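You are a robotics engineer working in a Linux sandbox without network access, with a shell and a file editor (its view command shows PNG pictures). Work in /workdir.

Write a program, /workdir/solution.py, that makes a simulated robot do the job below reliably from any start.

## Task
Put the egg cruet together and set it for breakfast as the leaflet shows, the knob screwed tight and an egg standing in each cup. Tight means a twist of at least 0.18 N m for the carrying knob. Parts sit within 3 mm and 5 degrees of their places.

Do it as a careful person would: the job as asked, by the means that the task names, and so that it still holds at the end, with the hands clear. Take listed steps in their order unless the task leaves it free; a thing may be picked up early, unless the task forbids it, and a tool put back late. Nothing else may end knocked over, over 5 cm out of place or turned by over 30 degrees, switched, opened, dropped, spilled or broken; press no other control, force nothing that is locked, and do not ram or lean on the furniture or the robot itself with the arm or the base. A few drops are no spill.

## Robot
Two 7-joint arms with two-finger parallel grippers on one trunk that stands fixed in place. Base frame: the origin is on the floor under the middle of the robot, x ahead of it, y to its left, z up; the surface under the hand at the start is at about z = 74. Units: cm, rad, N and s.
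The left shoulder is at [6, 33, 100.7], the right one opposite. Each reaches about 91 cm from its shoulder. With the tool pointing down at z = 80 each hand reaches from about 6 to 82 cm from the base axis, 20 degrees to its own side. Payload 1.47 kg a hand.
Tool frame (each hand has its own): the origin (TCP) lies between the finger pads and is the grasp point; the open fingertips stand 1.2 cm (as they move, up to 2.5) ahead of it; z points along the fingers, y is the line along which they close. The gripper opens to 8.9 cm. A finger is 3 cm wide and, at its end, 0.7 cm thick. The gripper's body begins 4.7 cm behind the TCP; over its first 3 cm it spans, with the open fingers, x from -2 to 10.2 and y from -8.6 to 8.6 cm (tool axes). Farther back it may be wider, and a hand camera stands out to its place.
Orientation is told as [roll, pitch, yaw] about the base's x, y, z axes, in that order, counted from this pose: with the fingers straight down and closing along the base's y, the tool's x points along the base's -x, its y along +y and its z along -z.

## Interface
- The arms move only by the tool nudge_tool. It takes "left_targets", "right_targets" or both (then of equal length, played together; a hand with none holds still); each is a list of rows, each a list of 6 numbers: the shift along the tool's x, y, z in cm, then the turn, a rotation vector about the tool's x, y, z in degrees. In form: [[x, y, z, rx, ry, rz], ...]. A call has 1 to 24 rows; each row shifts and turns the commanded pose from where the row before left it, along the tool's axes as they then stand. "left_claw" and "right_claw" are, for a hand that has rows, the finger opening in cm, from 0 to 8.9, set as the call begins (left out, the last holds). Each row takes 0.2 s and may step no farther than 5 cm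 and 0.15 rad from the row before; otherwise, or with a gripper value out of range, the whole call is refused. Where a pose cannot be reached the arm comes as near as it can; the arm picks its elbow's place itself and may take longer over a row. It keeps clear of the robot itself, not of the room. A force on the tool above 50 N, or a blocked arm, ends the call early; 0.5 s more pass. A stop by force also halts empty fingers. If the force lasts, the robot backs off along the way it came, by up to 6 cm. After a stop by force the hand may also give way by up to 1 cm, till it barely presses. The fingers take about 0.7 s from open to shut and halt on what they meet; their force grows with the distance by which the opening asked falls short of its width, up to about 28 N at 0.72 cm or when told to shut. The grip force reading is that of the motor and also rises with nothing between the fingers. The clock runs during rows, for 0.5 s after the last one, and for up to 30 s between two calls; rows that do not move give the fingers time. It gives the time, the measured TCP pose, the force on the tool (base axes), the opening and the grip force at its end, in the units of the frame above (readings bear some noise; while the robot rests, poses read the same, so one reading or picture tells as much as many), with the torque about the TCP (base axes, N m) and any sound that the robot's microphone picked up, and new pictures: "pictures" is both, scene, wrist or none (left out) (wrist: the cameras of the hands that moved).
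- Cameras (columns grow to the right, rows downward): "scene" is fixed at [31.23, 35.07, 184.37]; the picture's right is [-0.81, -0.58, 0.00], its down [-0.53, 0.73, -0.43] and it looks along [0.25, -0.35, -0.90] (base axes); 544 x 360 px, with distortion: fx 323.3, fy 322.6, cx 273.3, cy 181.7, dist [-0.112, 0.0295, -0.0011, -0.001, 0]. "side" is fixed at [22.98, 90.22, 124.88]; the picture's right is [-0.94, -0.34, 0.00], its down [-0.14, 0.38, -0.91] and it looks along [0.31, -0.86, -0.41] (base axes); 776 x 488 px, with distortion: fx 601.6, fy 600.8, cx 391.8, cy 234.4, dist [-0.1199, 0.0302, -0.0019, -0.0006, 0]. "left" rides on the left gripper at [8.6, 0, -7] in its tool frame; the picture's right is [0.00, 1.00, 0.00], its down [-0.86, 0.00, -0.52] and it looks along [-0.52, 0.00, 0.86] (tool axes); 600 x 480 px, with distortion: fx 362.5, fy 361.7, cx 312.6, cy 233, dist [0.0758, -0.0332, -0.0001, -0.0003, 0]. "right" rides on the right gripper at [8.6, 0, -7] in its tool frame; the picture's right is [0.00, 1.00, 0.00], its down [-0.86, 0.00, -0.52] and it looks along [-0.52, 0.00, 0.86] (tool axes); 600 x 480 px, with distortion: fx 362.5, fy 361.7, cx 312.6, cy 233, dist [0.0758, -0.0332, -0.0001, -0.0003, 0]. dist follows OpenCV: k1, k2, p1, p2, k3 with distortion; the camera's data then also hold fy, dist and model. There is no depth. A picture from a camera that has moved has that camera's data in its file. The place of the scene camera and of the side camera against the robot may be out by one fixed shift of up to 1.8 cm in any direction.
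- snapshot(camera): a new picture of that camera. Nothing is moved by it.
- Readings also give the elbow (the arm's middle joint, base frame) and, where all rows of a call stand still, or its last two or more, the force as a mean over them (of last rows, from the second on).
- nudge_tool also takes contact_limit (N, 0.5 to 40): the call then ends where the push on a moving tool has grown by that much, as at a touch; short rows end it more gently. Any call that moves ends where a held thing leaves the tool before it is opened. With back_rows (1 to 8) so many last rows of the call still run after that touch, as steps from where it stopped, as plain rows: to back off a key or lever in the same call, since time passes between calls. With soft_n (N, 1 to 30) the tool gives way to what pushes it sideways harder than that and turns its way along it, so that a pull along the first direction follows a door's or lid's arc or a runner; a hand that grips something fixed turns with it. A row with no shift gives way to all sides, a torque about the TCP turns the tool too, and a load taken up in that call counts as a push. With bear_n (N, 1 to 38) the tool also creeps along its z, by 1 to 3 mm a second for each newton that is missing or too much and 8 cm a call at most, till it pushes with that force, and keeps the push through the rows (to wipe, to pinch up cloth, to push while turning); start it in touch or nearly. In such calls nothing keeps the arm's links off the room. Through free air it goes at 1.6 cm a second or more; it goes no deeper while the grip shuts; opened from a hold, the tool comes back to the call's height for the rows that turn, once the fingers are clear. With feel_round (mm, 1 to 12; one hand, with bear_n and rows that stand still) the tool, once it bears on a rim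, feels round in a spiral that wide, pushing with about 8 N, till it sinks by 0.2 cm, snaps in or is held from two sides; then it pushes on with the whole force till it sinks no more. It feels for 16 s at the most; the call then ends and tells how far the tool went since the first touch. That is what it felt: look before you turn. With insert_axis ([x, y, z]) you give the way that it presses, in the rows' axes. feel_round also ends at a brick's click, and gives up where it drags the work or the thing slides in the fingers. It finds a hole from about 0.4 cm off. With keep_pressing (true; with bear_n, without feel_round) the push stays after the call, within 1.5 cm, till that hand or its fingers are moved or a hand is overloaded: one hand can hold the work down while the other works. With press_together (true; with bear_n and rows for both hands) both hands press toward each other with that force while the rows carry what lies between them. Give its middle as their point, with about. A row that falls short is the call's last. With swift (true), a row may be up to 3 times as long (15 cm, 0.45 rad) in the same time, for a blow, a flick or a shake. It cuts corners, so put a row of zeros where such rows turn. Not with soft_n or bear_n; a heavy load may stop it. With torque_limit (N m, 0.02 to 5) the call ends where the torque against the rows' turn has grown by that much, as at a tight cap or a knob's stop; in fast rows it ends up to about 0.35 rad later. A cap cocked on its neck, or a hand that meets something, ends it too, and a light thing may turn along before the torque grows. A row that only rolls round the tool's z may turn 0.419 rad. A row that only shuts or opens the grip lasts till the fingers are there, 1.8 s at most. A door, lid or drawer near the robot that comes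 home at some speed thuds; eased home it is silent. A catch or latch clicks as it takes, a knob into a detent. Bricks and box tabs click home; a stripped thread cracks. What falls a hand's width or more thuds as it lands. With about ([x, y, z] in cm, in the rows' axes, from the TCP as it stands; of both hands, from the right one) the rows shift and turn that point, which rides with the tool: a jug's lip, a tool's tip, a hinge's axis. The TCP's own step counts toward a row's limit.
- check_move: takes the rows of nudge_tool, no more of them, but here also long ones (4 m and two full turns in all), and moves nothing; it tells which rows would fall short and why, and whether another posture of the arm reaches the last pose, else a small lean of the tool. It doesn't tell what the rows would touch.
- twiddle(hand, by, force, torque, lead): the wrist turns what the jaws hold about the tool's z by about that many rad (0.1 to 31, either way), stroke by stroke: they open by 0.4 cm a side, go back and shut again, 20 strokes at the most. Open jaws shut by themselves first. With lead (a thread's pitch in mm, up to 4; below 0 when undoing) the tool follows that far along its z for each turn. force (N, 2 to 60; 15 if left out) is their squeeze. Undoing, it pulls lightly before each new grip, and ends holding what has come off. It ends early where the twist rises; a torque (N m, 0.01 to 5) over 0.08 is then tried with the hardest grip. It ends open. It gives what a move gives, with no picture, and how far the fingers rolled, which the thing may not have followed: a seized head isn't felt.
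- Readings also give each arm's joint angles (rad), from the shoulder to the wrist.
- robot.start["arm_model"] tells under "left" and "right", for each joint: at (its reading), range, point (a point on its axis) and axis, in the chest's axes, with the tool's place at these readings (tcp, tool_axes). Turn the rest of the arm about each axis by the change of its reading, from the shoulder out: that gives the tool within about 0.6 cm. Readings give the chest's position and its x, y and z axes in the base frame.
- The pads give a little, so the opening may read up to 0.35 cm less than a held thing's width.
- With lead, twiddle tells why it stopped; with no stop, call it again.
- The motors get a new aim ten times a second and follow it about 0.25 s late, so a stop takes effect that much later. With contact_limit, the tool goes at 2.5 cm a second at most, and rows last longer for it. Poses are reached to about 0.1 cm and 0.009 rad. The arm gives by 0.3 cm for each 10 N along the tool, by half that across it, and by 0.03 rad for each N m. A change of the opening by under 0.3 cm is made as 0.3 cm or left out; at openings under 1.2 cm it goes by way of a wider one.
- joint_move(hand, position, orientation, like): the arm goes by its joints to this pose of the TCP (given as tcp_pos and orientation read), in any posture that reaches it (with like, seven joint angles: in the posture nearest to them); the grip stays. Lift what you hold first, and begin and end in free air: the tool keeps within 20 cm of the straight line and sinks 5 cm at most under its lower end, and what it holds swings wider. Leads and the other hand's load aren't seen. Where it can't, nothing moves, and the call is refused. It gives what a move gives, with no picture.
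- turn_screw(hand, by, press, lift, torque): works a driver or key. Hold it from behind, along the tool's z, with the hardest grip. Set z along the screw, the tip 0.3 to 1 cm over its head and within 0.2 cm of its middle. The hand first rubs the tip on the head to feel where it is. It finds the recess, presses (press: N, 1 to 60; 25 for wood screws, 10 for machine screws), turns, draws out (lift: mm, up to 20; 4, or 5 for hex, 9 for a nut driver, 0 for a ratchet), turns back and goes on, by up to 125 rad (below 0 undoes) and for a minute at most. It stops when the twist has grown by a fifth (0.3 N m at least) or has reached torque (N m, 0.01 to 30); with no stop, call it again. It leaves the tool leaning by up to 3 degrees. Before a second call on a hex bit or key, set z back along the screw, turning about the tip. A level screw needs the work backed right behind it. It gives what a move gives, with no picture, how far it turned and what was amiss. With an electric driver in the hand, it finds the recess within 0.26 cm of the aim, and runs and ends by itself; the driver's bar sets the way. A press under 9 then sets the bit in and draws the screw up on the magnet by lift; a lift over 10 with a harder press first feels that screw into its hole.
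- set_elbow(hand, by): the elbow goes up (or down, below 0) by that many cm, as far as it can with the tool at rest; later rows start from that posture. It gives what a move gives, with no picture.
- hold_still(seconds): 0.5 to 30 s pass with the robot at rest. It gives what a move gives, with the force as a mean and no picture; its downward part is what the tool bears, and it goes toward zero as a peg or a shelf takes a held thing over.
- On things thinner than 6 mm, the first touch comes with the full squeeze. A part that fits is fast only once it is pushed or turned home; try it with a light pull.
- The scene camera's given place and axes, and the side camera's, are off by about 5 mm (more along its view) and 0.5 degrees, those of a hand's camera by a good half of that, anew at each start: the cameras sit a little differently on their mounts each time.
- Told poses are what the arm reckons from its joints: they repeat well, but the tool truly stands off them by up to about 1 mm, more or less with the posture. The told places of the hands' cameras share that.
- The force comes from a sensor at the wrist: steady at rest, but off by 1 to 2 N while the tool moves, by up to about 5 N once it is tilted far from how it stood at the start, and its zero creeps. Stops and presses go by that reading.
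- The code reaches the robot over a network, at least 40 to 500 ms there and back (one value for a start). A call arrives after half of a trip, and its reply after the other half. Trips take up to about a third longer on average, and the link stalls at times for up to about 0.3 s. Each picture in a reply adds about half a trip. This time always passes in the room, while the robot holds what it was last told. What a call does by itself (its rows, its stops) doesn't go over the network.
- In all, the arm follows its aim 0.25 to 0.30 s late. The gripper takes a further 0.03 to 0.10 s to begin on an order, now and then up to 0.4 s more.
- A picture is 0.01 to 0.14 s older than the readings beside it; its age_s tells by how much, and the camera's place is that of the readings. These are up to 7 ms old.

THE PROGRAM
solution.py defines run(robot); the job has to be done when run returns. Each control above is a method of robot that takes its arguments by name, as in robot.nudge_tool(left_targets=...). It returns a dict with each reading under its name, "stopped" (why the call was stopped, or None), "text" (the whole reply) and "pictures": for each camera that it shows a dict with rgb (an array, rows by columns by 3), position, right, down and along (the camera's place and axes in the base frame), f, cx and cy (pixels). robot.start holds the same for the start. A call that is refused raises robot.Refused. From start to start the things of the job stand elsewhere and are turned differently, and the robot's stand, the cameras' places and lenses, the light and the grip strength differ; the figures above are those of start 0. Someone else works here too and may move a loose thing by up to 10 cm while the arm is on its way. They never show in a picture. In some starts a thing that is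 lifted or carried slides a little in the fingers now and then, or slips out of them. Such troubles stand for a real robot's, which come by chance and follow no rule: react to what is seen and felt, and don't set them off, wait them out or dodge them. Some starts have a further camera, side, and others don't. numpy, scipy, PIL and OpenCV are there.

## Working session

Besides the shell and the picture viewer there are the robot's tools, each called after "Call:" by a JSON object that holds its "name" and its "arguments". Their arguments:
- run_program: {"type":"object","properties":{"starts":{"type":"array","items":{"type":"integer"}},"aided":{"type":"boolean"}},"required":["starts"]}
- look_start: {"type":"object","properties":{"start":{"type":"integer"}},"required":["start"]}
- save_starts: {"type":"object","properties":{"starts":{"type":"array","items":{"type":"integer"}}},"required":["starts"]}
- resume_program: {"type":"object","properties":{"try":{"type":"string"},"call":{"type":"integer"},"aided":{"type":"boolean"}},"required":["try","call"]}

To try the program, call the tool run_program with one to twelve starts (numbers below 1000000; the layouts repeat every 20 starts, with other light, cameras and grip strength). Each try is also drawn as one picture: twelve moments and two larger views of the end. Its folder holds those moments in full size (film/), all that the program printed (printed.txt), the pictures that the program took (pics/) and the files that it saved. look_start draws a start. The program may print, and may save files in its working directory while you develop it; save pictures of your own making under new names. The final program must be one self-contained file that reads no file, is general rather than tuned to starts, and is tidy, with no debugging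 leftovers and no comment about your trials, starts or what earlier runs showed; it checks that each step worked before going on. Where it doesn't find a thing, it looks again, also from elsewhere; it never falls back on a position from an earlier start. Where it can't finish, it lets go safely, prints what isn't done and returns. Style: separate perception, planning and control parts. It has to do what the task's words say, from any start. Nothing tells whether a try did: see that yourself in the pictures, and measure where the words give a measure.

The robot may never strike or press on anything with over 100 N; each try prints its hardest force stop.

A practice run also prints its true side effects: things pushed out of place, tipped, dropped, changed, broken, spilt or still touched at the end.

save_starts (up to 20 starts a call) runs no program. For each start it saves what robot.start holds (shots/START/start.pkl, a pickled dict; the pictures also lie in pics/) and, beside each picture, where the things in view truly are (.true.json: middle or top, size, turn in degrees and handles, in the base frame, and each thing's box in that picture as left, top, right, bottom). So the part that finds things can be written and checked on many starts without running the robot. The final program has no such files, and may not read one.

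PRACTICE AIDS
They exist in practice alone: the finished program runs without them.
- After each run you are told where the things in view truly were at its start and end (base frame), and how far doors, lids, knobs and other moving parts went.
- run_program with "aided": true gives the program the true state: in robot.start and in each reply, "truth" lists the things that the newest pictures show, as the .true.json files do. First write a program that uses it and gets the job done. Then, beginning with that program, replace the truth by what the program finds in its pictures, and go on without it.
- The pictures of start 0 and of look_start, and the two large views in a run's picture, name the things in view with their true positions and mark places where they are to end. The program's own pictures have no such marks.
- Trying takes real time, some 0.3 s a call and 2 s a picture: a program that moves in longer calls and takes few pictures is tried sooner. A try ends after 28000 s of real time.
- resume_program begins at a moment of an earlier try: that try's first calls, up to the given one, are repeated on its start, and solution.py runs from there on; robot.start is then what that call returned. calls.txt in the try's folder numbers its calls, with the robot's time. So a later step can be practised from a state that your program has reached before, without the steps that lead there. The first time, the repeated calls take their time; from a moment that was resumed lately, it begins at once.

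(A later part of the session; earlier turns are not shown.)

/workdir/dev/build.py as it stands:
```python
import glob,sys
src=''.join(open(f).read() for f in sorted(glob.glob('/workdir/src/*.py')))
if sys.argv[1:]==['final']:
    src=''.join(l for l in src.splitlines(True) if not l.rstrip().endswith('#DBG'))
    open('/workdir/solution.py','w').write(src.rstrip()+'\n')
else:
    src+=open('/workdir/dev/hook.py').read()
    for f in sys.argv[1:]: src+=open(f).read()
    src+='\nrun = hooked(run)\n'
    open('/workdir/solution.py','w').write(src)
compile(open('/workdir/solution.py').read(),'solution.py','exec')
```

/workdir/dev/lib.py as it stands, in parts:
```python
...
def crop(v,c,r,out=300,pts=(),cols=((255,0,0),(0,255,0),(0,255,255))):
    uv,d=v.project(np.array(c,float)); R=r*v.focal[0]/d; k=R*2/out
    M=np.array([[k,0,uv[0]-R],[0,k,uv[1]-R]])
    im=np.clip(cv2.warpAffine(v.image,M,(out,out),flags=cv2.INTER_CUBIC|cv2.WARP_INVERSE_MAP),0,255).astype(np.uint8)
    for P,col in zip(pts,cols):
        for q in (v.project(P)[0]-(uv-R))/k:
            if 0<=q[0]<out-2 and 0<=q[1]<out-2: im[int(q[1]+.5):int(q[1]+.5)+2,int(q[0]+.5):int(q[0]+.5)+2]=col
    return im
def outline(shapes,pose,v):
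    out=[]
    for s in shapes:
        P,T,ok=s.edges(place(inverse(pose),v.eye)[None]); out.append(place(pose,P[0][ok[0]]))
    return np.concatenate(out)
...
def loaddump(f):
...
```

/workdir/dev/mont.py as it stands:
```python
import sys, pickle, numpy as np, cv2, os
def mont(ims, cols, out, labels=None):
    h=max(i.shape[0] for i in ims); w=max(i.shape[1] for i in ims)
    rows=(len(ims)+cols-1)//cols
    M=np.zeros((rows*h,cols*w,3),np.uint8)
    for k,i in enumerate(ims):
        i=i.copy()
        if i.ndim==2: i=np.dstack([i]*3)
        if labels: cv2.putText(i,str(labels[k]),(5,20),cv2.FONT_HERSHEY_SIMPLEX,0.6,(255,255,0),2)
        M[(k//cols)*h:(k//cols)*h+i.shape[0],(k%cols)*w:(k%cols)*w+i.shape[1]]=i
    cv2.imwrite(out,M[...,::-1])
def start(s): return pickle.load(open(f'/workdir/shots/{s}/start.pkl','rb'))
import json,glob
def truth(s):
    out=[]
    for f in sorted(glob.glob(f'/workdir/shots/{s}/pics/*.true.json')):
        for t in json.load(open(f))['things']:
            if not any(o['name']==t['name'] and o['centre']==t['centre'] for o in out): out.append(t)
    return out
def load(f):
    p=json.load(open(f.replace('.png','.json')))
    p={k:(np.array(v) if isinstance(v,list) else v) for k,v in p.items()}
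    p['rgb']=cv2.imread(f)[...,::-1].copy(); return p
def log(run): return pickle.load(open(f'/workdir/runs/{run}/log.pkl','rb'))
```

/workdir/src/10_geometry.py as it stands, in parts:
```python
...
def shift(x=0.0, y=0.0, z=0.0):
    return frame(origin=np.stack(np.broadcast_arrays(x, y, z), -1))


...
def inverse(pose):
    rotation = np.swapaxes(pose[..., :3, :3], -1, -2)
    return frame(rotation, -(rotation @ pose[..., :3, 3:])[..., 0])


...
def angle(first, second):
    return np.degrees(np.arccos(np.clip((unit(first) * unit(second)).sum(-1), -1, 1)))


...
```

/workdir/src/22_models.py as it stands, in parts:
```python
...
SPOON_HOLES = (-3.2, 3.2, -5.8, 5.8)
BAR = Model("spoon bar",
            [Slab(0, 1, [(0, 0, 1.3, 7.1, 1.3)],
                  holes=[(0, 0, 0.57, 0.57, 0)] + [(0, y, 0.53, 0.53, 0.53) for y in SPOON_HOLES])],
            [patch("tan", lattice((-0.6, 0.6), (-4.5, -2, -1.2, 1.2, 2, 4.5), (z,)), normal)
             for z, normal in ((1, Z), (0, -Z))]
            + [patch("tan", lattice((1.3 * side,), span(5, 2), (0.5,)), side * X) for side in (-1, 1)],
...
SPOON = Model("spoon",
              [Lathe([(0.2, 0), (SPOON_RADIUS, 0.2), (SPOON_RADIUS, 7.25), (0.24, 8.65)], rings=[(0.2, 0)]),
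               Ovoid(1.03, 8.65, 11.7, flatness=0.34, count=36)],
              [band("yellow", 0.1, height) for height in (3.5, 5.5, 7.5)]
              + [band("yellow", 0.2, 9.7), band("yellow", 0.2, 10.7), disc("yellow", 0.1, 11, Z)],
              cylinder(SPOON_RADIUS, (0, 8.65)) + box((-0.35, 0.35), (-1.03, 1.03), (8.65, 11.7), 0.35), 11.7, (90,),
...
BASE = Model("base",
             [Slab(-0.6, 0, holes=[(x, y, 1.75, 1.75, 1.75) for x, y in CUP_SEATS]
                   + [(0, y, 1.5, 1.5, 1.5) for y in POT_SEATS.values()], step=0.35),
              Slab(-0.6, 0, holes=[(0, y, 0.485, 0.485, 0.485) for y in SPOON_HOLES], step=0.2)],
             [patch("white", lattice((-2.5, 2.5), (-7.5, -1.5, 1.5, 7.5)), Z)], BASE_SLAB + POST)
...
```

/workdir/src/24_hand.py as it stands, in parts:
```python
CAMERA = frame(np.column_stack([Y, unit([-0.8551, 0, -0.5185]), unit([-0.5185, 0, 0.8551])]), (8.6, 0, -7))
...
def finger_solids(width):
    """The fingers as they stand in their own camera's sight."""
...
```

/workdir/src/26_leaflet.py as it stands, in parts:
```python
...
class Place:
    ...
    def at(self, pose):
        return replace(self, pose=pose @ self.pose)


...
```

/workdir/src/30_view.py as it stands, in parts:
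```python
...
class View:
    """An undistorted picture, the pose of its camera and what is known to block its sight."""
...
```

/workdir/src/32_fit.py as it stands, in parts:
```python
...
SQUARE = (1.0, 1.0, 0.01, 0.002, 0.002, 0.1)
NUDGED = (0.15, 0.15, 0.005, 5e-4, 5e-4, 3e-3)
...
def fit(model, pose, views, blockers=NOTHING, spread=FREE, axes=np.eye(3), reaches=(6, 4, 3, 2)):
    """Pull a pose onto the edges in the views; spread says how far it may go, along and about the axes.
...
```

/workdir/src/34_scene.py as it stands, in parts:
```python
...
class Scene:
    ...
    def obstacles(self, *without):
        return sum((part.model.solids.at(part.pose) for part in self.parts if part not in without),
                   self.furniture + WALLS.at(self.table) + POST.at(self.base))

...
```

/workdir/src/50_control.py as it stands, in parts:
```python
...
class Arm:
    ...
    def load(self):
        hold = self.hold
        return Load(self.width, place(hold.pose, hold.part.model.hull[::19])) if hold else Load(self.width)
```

View /workdir/tmp/a.png

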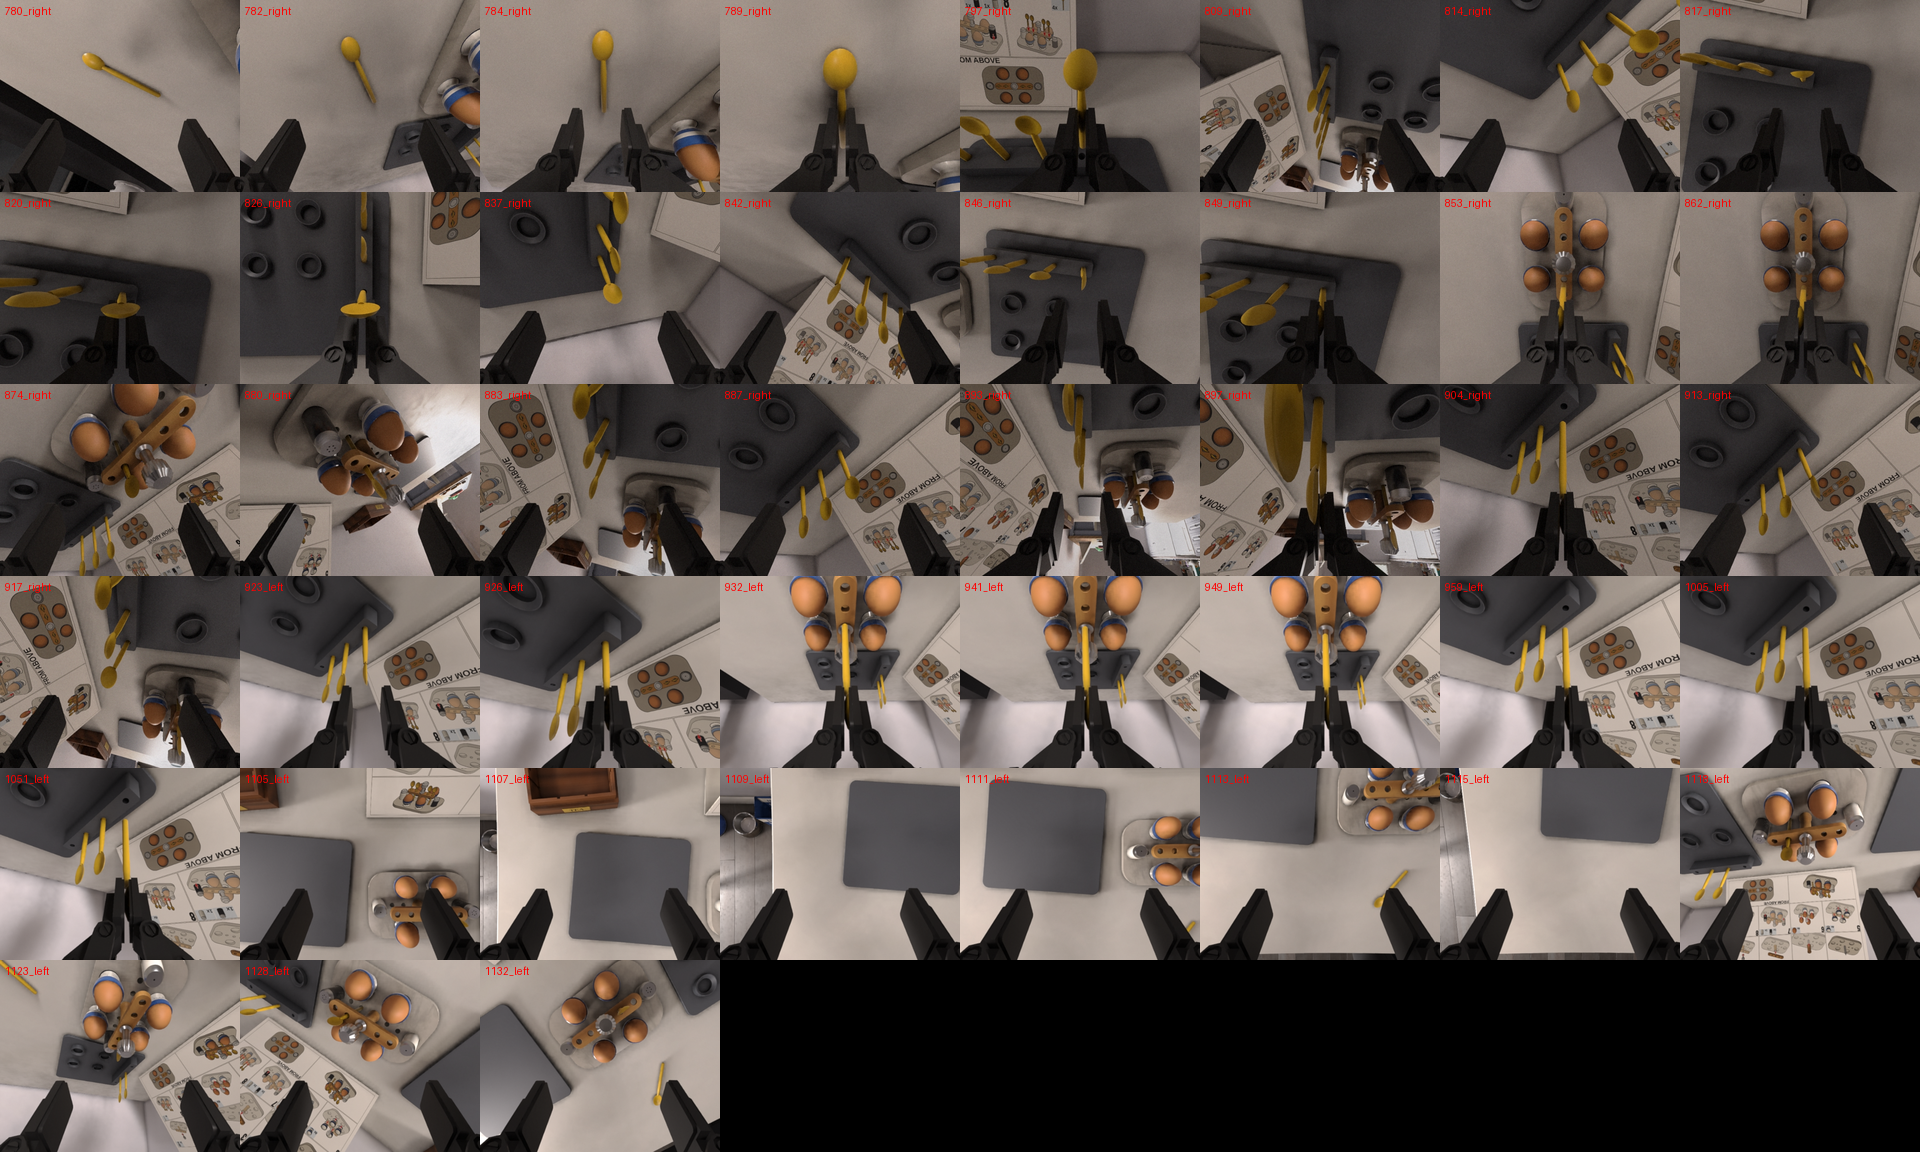

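View /workdir/tmp/b.png

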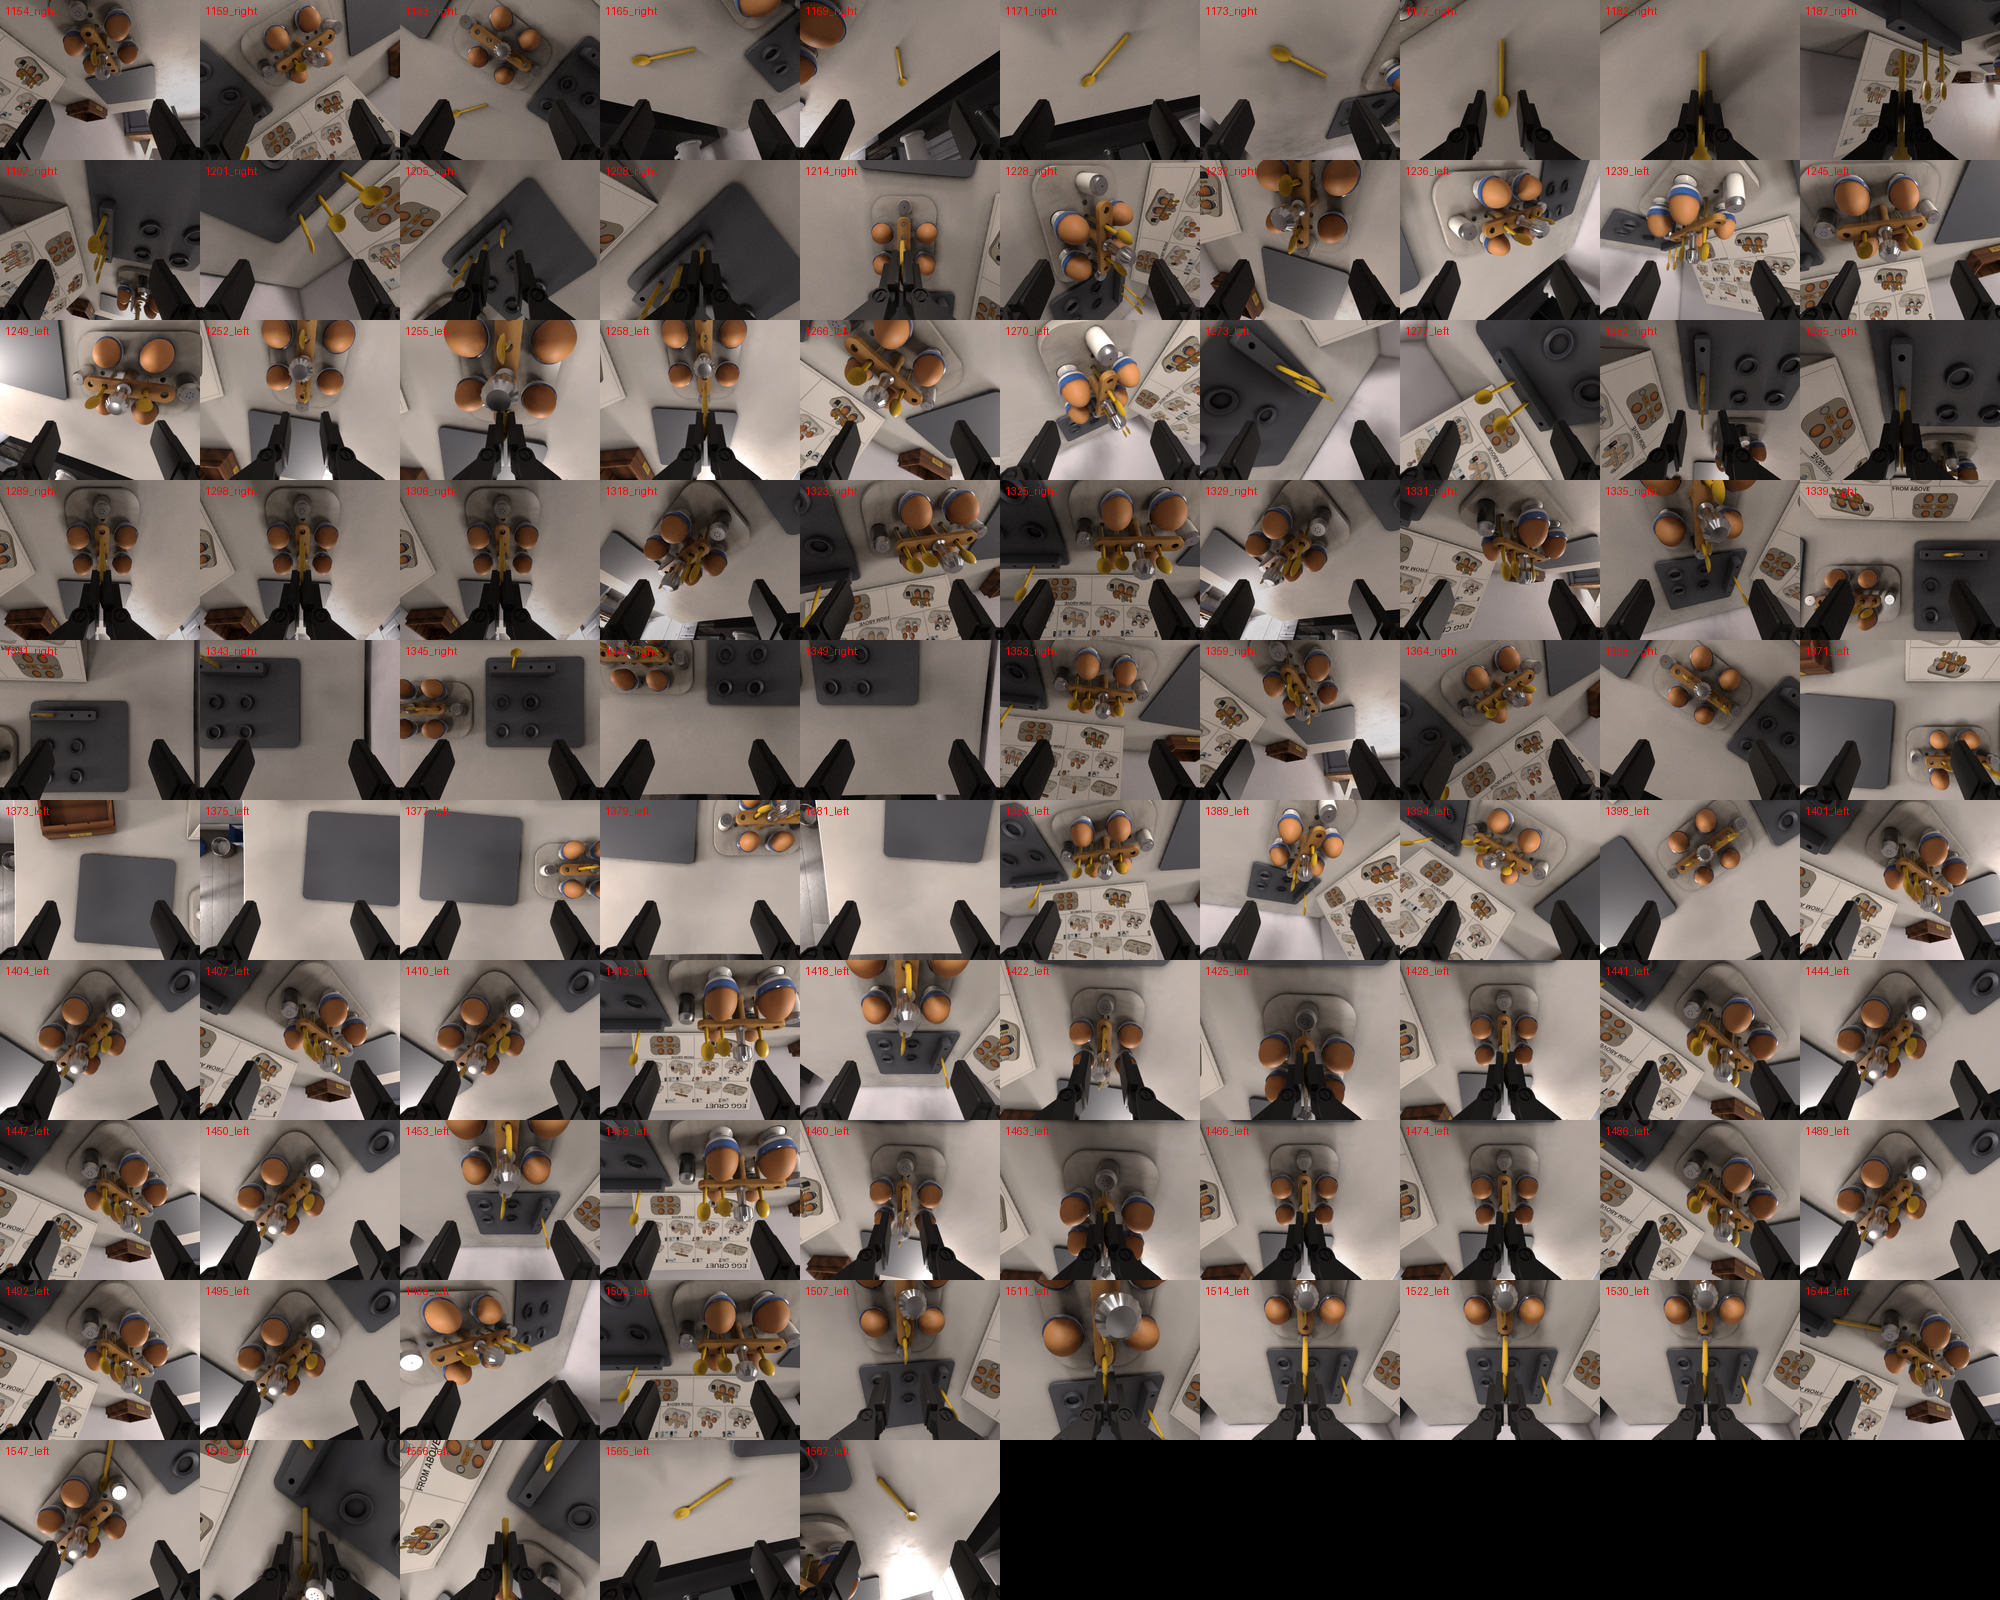

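```bash
cd /workdir/dev; cat > cap.py <<'E'
MOST_SETBACKS = 3
E
python build.py cap.py; python - <<'E'
import json,glob
f=glob.glob('/workdir/shots/17/pics/*.true.json')[0]
for t in json.load(open(f))['things']:
    if 'spoon' in t['name']: print(t)
E
```

```text
{'name': 'spoon bar', 'centre': [78.7, 45.6, 75.4], 'size': [14.2, 2.6, 1.0], 'yaw': 72.0, 'tilt': 0, 'foot_top_z': [74.9, 75.9], 'box': [135, 322, 230, 369]}
{'name': 'egg spoon', 'centre': [73.9, -10.5, 80.7], 'size': [2.1, 0.7, 11.7], 'yaw': -90.0, 'tilt': 0, 'foot_top_z': [74.9, 86.6], 'box': [407, 173, 413, 213]}
{'name': 'egg spoon', 'centre': [73.9, -15.0, 80.7], 'size': [2.1, 0.7, 11.7], 'yaw': -90.0, 'tilt': 0, 'foot_top_z': [74.9, 86.6], 'box': [418, 167, 423, 206]}
{'name': 'egg spoon', 'centre': [73.9, -19.5, 80.7], 'size': [2.1, 0.7, 11.7], 'yaw': -90.0, 'tilt': 0, 'foot_top_z': [74.9, 86.6], 'box': [428, 161, 433, 199]}
{'name': 'egg spoon', 'centre': [73.9, -24.0, 80.7], 'size': [2.1, 0.7, 11.7], 'yaw': -90.0, 'tilt': 0, 'foot_top_z': [74.9, 86.6], 'box': [438, 156, 443, 193]}
```

Call:
{"name": "run_program", "arguments": {"starts": [137,126], "aided": true}}

```text
start 137: the program ran to its end; ended at 1803 s after 783 calls; force stops 0; side effects: none; picture: runs/031_start137/film.png
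truly, at the start (base frame, cm): wooden column middle [47.8, 42.1, 76.4], turned -28.0 degrees; spoon bar middle [78.7, 45.6, 75.4], turned 72.0 degrees; egg cup middle [63.2, 49.5, 77.1], turned 102.0 degrees; boiled egg middle [54.8, -3.5, 76.2], turned 21.0 degrees; egg cup middle [58.8, 33.6, 77.1], turned 61.0 degrees; boiled egg middle [46.9, -16.3, 76.8], turned 0.0 degrees; egg cup middle [71.8, 46.1, 77.1], turned -101.0 degrees; boiled egg middle [60.7, -8.9, 77.7], turned -131.0 degrees; egg cup middle [76.2, 32.7, 77.1], turned 8.0 degrees; boiled egg middle [69.3, -24.3, 77.7], turned -113.0 degrees; egg spoon middle [73.9, -10.5, 80.7], turned -90.0 degrees; egg spoon middle [73.9, -15.0, 80.7], turned -90.0 degrees; egg spoon middle [73.9, -19.5, 80.7], turned -90.0 degrees; egg spoon middle [73.9, -24.0, 80.7], turned -90.0 degrees; salt pot middle [81.6, -13.0, 76.5], turned -90.0 degrees; pepper pot middle [81.7, -18.4, 76.5], turned -94.0 degrees
truly, at the end (base frame, cm): wooden column middle [63.3, 7.6, 78.1], turned -44.0 degrees; spoon bar middle [63.4, 7.6, 81.1], turned -90.0 degrees; egg cup middle [58.7, 3.9, 77.1], turned -85.0 degrees; boiled egg middle [58.6, 11.2, 79.7], turned -60.0 degrees; egg cup middle [68.2, 3.9, 77.1], turned 45.0 degrees; boiled egg middle [68.0, 11.1, 79.7], turned 92.0 degrees; egg cup middle [68.1, 11.2, 77.1], turned -92.0 degrees; boiled egg middle [68.2, 3.9, 79.7], turned -130.0 degrees; egg cup middle [58.6, 11.2, 77.1], turned -8.0 degrees; boiled egg middle [58.7, 3.9, 79.7], turned -106.0 degrees; egg spoon middle [63.4, 10.6, 80.7], turned 89.0 degrees; egg spoon middle [63.4, 13.5, 80.7], turned -90.0 degrees; egg spoon middle [63.5, 1.7, 80.7], turned -90.0 degrees; egg spoon middle [63.4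, 4.4, 80.7], turned -91.0 degrees; salt pot middle [63.4, 16.5, 77.7], turned 148.0 degrees; pepper pot middle [63.4, -1.4, 77.7], turned 4.0 degrees
the cruet is put together and set

start 126: the program ran to its end; ended at 1942 s after 943 calls; force stops 0; side effects: none; picture: runs/031_start126/film.png
truly, at the start (base frame, cm): wooden column middle [48.9, 28.4, 75.2], turned -91.0 degrees; spoon bar middle [77.0, 40.5, 75.4], turned 37.0 degrees; egg cup middle [57.4, 45.0, 77.1], turned -90.0 degrees; boiled egg middle [49.3, -21.6, 76.8], turned 2.0 degrees; egg cup middle [64.8, 26.8, 77.1], turned -170.0 degrees; boiled egg middle [49.4, -5.4, 76.8], turned 118.0 degrees; egg cup middle [65.9, 45.0, 77.1], turned -90.0 degrees; boiled egg middle [63.8, -16.3, 77.7], turned 153.0 degrees; egg cup middle [65.9, 36.5, 77.1], turned -90.0 degrees; boiled egg middle [71.8, -20.2, 77.5], turned -97.0 degrees; egg spoon middle [75.7, -9.4, 80.7], turned -92.0 degrees; egg spoon middle [75.6, -13.9, 80.7], turned -92.0 degrees; egg spoon middle [75.4, -18.4, 80.7], turned -92.0 degrees; egg spoon middle [75.2, -22.9, 80.7], turned -92.0 degrees; salt pot middle [64.7, -29.2, 77.7], turned -16.0 degrees; pepper pot middle [75.5, -31.9, 77.7], turned -137.0 degrees
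truly, at the end (base frame, cm): wooden column middle [63.3, 7.6, 78.1], turned -60.0 degrees; spoon bar middle [63.4, 7.5, 81.1], turned 90.0 degrees; egg cup middle [58.7, 11.1, 77.1], turned -86.0 degrees; boiled egg middle [58.7, 4.0, 79.7], turned -2.0 degrees; egg cup middle [68.1, 11.1, 77.1], turned -151.0 degrees; boiled egg middle [68.1, 3.9, 79.7], turned 156.0 degrees; egg cup middle [58.7, 4.0, 77.1], turned 145.0 degrees; boiled egg middle [68.1, 11.1, 79.7], turned -146.0 degrees; egg cup middle [68.1, 3.9, 77.1], turned -106.0 degrees; boiled egg middle [58.8, 11.1, 79.7], turned -112.0 degrees; egg spoon middle [63.4, 10.6, 80.7], turned 90.0 degrees; egg spoon middle [63.5, 13.3, 80.7], turned -90.0 degrees; egg spoon middle [63.5, 1.6, 80.7], turned 90.0 degrees; egg spoon middle [63.4, 4.3, 80.7], turned -90.0 degrees; salt pot middle [63.4, 16.5, 77.7], turned -50.0 degrees; pepper pot middle [63.3, -1.5, 77.7], turned -89.0 degrees
setback: the cup slipped out of the fingers
setback: the cup is no longer where it was
the cruet is put together and set
```

```bash
cd /workdir/dev; W=170 ./lg 031_start137 500 790 "calib|plan spoon|lowered|pushed|felt|follow spoon|aim|drift spoon|closed spoon|deviation spoon" | tail -50; grep calib ../runs/031_start137/log.txt; ls ../runs/031_start137/*aim.pkl | tail -6
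```

```text
525 aim ERR [-0.04 0.09 -0.11] tt 92
527 lowered [0.02 -0.02 -0.14] [0.3 0. 0.] 2.88
551 aim ERR [-0.07 0.11 0.] tt 0
553 lowered [0.03 0.01 0.03] [0. 0. -0.2] 2.83
568 plan spoon 1 ['R:0.2+0.9+1.4(t15>15)']
572 closed spoon 0.43 [-0.3 0.7 -0.44] [0. 0.05 0.03]
578 follow spoon [-0.28 0.02 -0.04 0.12 -0.04 -0.14] [-0.24 -2.01 0.13] q 0.73 0.53 still 0.70 was 0.73 
578 aim ERR [-0.01 0.06 -0.08] tt 0
578 drift spoon bar [0.06 0.04 -0.] q 0.83 0.57
581 lowered [0.01 0.02 -0.1] [-0.1 0.2 0.1] 0.43
594 drift spoon bar [0.02 0.04 -0.] q 0.74 1.66
594 deviation spoon 1 [0.12 0.99 3.53] [0.01 0.06 -0.1]
601 plan spoon 2 ['R:0.0+1.5+0.7(t30>30)@t0', 'L:0.2+2.1+2.4(t30>30)']
609 closed spoon 0.48 [-0.12 2.49 -0.65] [-0.04 0.08 -0.04]
617 follow spoon [-0.29 -0.08 0.18 0.32 0.02 -0.15] [0.49 -3.38 -0.15] q 0.87 0.63 still 0.62 was 0.00 SLID
617 aim ERR [-0.16 0.23 -0.09] tt 1
621 lowered [0.08 0.02 0.01] [0.1 0.5 -0.4] 0.48
630 plan spoon 2 ['R:0.0+1.4+0.8(t34>37)@t0', 'L:0.2+2.1+2.4(t30>30)']
636 closed spoon 0.68 [-0.21 0.48 -0.47] [0. 0.02 -0.04]
640 follow spoon [0.04 -0.07 -0.2 -0.24 0.04 0.02] [0.47 1.77 -0.28] q 0.81 0.67 still 0.66 was 0.73 
640 aim ERR [0.01 0.2 0.05] tt 1
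644 lowered [0.02 0.08 0.18] [1.6 1.4 -0.3] 0.55
653 plan spoon 2 ['L:0.2+2.3+2.4(t29>30)']
661 closed spoon 0.48 [0.37 0.34 -0.09] [0.01 0.03 -0.02]
667 follow spoon [-0.18 0.01 0.03 0.13 -0.01 -0.14] [-0.08 -1.75 0.06] q 0.86 0.58 still 0.80 was 0.66 
667 aim ERR [0.01 0.24 0.14] tt 1
667 drift spoon bar [0.01 0.09 -0.] q 0.86 0.50
670 lowered [0.13 0.02 0.11] [0.2 -0.5 0.2] 0.48
680 drift spoon bar [0.01 0.03 -0.] q 0.72 1.62
680 deviation spoon 2 [0.27 0.92 2.77] [0.18 -0.2 -0.02]
687 plan spoon 3 ['R:0.2+1.8+1.1(t8>7)']
694 closed spoon 0.43 [-0.25 0.59 -0.98] [-0.01 0.02 -0.07]
699 follow spoon [0.05 -0. 0.01 0.01 0.02 0.02] [0.12 0.18 -0.08] q 0.72 0.49 still 0.70 was 0.69 
699 aim ERR [0.03 0.23 -0.04] tt 1
699 drift spoon bar [0.06 0.06 -0.] q 0.81 0.53
702 lowered [0.02 0.04 -0.08] [0.3 0. 0.2] 0.43
712 drift spoon bar [-0.01 0.05 -0.] q 0.70 1.46
712 deviation spoon 3 [0.15 0.41 2.24] [-0. -0.12 -0.09]
718 plan spoon 4 ['R:0.2+1.1+4.4(t23>22)']
722 closed spoon 0.43 [-0.48 0.88 -1.23] [-0.02 -0. -0.03]
727 follow spoon [-0.23 -0.06 -0.01 -0.16 0.02 -0.03] [0.39 -0.34 -0.05] q 0.77 0.59 still 0.66 was 0.68 
727 aim ERR [0.02 -0.01 -0.05] tt 1
727 drift spoon bar [0.13 0.04 -0.] q 0.80 0.18
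730 lowered [0.02 0.08 -0.07] [0. 0.1 0.2] 0.43
743 drift spoon bar [0.07 0.05 -0.] q 0.67 1.16
743 deviation spoon 4 [0.16 2.95 5.49] [0.16 -0.04 -0.03]
[26 46 1] calib left 6 [-0.13 -0.09 -0.26] [-0.01  0.14  0.21] [63.35  7.6  75.7 ] [-0.06  0.04  0.11]
[60 104 2] calib right 6 [0.24 0.16 0.24] [0.06 0.05 0.05] [63.35  7.42 75.68] [-0.11  0.07  0.07]
../runs/031_start137/d578_aim.pkl
../runs/031_start137/d617_aim.pkl
../runs/031_start137/d640_aim.pkl
../runs/031_start137/d667_aim.pkl
../runs/031_start137/d699_aim.pkl
../runs/031_start137/d727_aim.pkl
```

```bash
cd /workdir/dev; cat > t70.py <<'E'
from lib import *
ref={}
for f in sorted(glob.glob('../runs/031_start137/d*_aim.pkl')):
    views,sc,part,d=loaddump(f); v=views[0]
    hand='left' if np.linalg.norm((inverse(v.told)@v.pose)[:3,3]-[-0.13,-0.09,-0.26])<0.05 else 'right'
    ref[hand]=(inverse(v.told)@v.pose, v.told[:3,3]-v._pic['position'])
print(ref)
ims=[];labs=[]
base=sc.base
bar=[p for p in sc.parts if p.model is BAR][0]
for n,k in (('637_right',0),('679_left',0),('687_left',0),('853_right',0),('932_left',1),('941_left',1),('1214_right',1),('1258_left',1),('1289_right',2),('1298_right',2),('1428_left',2),('1466_left',2)):
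    pic=load(f'../runs/030_start137/pics/{n}.png'); hand=n.split('_')[1]
    v=View(pic,*ref[hand]); v.hand=finger_solids(0.45).at(v.told@inverse(CAMERA))
    goal=base@shift(0,SPOON_HOLES[k],-0.8)
    want=shift(z=9.2)@goal
    fb=fit(BASE,base,[v],sc.obstacles(),SQUARE); fr=fit(BAR,bar.pose,[v],sc.obstacles(bar),NUDGED,reaches=(5,3,2))
    tool=v.told@inverse(CAMERA)
    print(n,'base',(fb.pose-base)[:3,3],'%.2f'%fb.outline,'bar',(fr.pose-bar.pose)[:3,3],'%.2f'%fr.outline,'tool',tool[:3,3]-goal[:3,3],'tilt %.1f'%angle(tool[:3,2],-Z))
    ims.append(crop(v,want[:3,3],2.2,400,[outline(SPOON.shapes,want,v),outline(BAR.shapes,bar.pose,v)])); labs.append(n)
mont([np.clip(255*(i/255)**0.7,0,255).astype(np.uint8) for i in ims],4,'../tmp/a.png',labs)
E
python t70.py
```

```text
{'left': (array([[ 1.   , -0.004,  0.002, -0.133],
       [ 0.004,  1.   ,  0.   , -0.093],
       [-0.002, -0.   ,  1.   , -0.259],
       [ 0.   ,  0.   ,  0.   ,  1.   ]]), array([0., 0., 0.])), 'right': (array([[ 1.   , -0.001,  0.001,  0.237],
       [ 0.001,  1.   , -0.001,  0.164],
       [-0.001,  0.001,  1.   ,  0.239],
       [ 0.   ,  0.   ,  0.   ,  1.   ]]), array([0.002, 0.186, 0.02 ]))}
637_right base [ 0.021 -0.033 -0.   ] 0.62 bar [ 0.029  0.03  -0.   ] 0.81 tool [ 0.068 -0.785 20.545] tilt 14.7
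679_left base [-0.005 -0.035 -0.   ] 0.59 bar [-0.018  0.04  -0.   ] 0.78 tool [ 0.    -0.504 20.611] tilt 0.3
687_left base [ 0.05  -0.038 -0.   ] 0.62 bar [ 0.005  0.033 -0.   ] 0.79 tool [ 0.043 -0.574 20.673] tilt 0.2
853_right base [0. 0. 0.] 0.00 bar [ 0.017  0.022 -0.   ] 0.84 tool [ 0.003 -0.777 20.439] tilt 15.4
932_left base [ 0.197 -0.094  0.   ] 0.61 bar [ 0.     0.084 -0.   ] 0.80 tool [-0.012  1.166 20.302] tilt 29.7
941_left base [ 0.069 -0.249  0.   ] 0.63 bar [ 0.011  0.072 -0.   ] 0.83 tool [-0.046  1.106 20.244] tilt 30.1
1214_right base [-0.052 -0.15  -0.   ] 0.00 bar [-0.029  0.059 -0.   ] 0.85 tool [-0.064  0.267 20.708] tilt 15.3
1258_left base [-0.029  0.111 -0.   ] 0.00 bar [ 0.004 -0.003  0.   ] 0.69 tool [ 0.008  0.552 20.512] tilt 0.3
1289_right base [ 0.006 -0.024 -0.   ] 0.57 bar [0.017 0.024 0.   ] 0.81 tool [-0.039 -0.644 20.498] tilt 7.4
1298_right base [ 0.037 -0.021 -0.   ] 0.57 bar [0.022 0.053 0.   ] 0.81 tool [ 0.032 -0.602 20.516] tilt 7.6
1428_left base [ 0.027 -0.075 -0.   ] 0.54 bar [ 0.008  0.024 -0.   ] 0.79 tool [ 0.047 -0.522 20.515] tilt 0.4
1466_left base [ 0.021 -0.037 -0.   ] 0.50 bar [-0.003  0.054  0.   ] 0.78 tool [ 0.014 -0.456 20.6  ] tilt 0.2
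```

View /workdir/tmp/a.png

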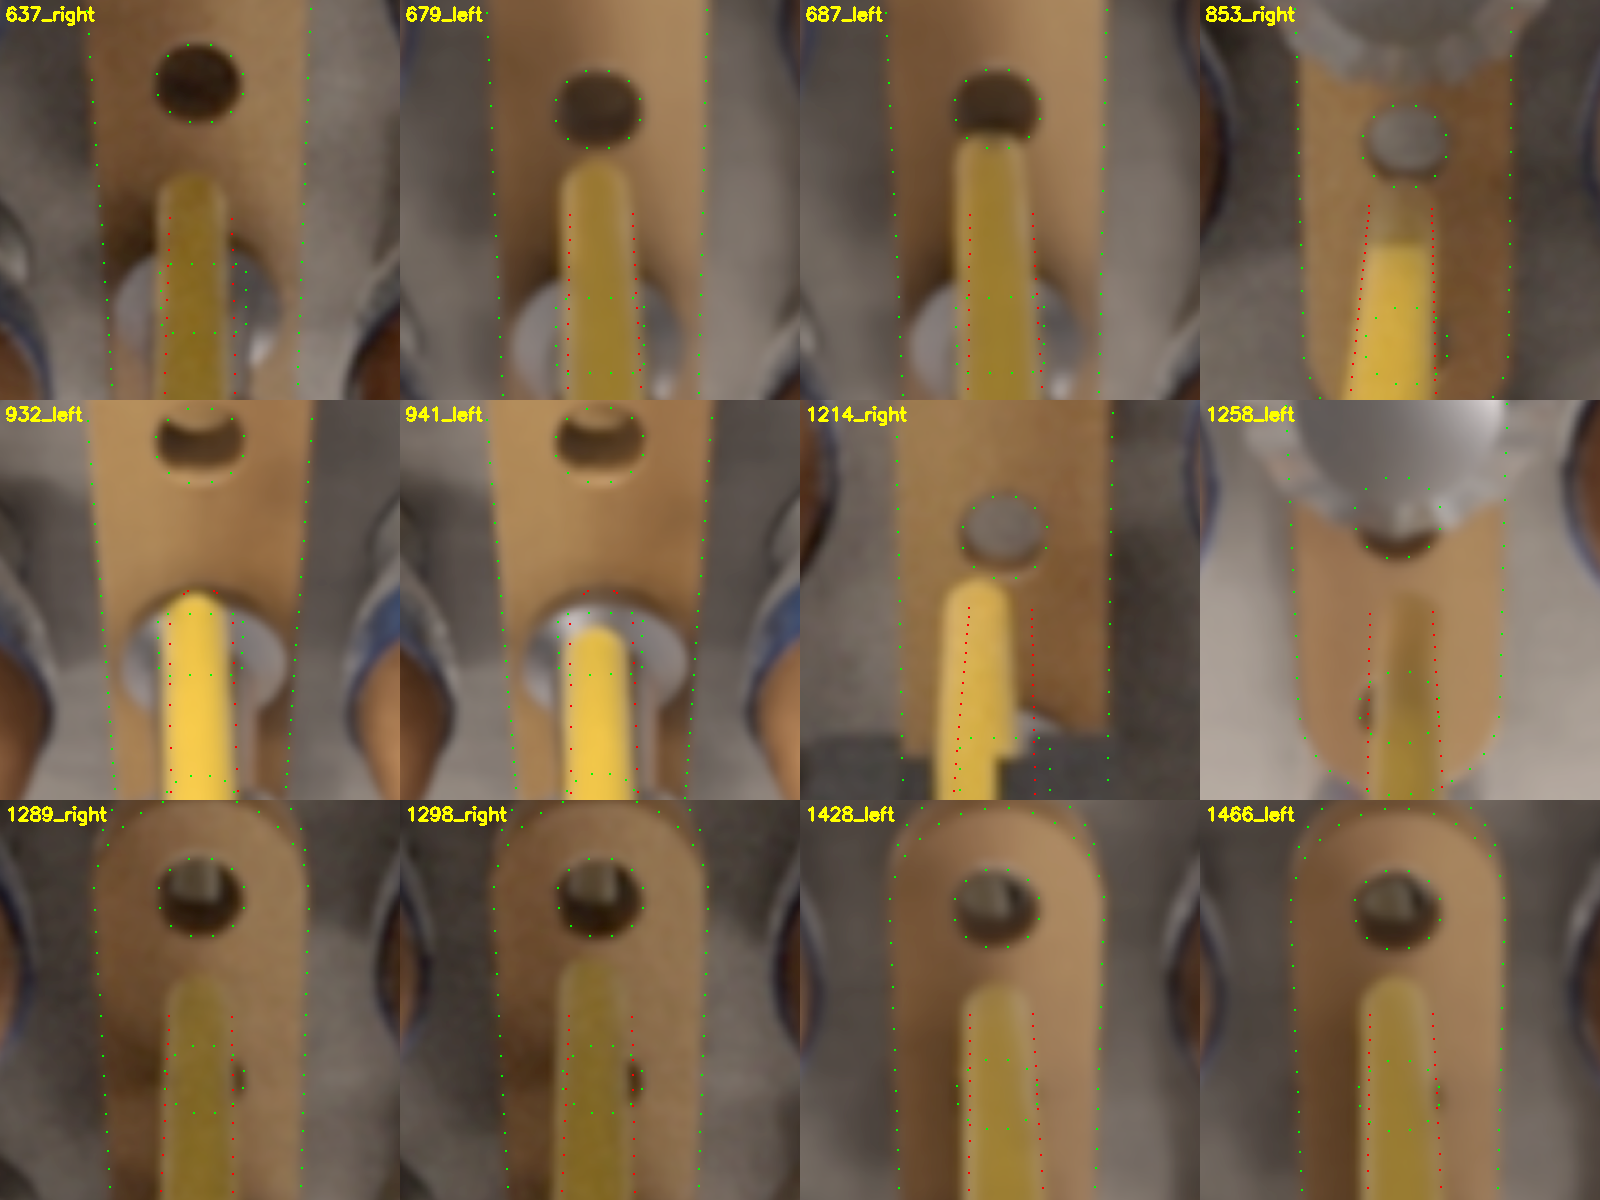

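```bash
cd /workdir/dev; cat > t71.py <<'E'
from lib import *
import os
ref={}
for f in sorted(glob.glob('../runs/031_start137/d*_aim.pkl')):
    views,sc,part,d=loaddump(f); v=views[0]
    hand='left' if np.linalg.norm((inverse(v.told)@v.pose)[:3,3]-[-0.13,-0.09,-0.26])<0.05 else 'right'
    ref[hand]=(inverse(v.told)@v.pose, v.told[:3,3]-v._pic['position'])
names=sorted((os.path.basename(f)[:-4] for f in glob.glob('../runs/030_start137/pics/*.png') if 'scene' not in f and 'side' not in f),key=lambda n:int(n.split('_')[0]))
sel=[n for n in names if 120<=int(n.split('_')[0])<=225]
mont([cv2.resize(load(f'../runs/030_start137/pics/{n}.png')['rgb'],(300,240)) for n in sel],6,'../tmp/a.png',sel)
E
python t71.py; cd ..; grep -h "deviation spoon bar" runs/02[2-8]_*/log.txt runs/031*/log.txt | cut -d']' -f2- | sort -k5 | awk '{print}' | sed 's/deviation spoon bar//' | column -c 200 | head -40
```

```text
bash: column: command not found
```

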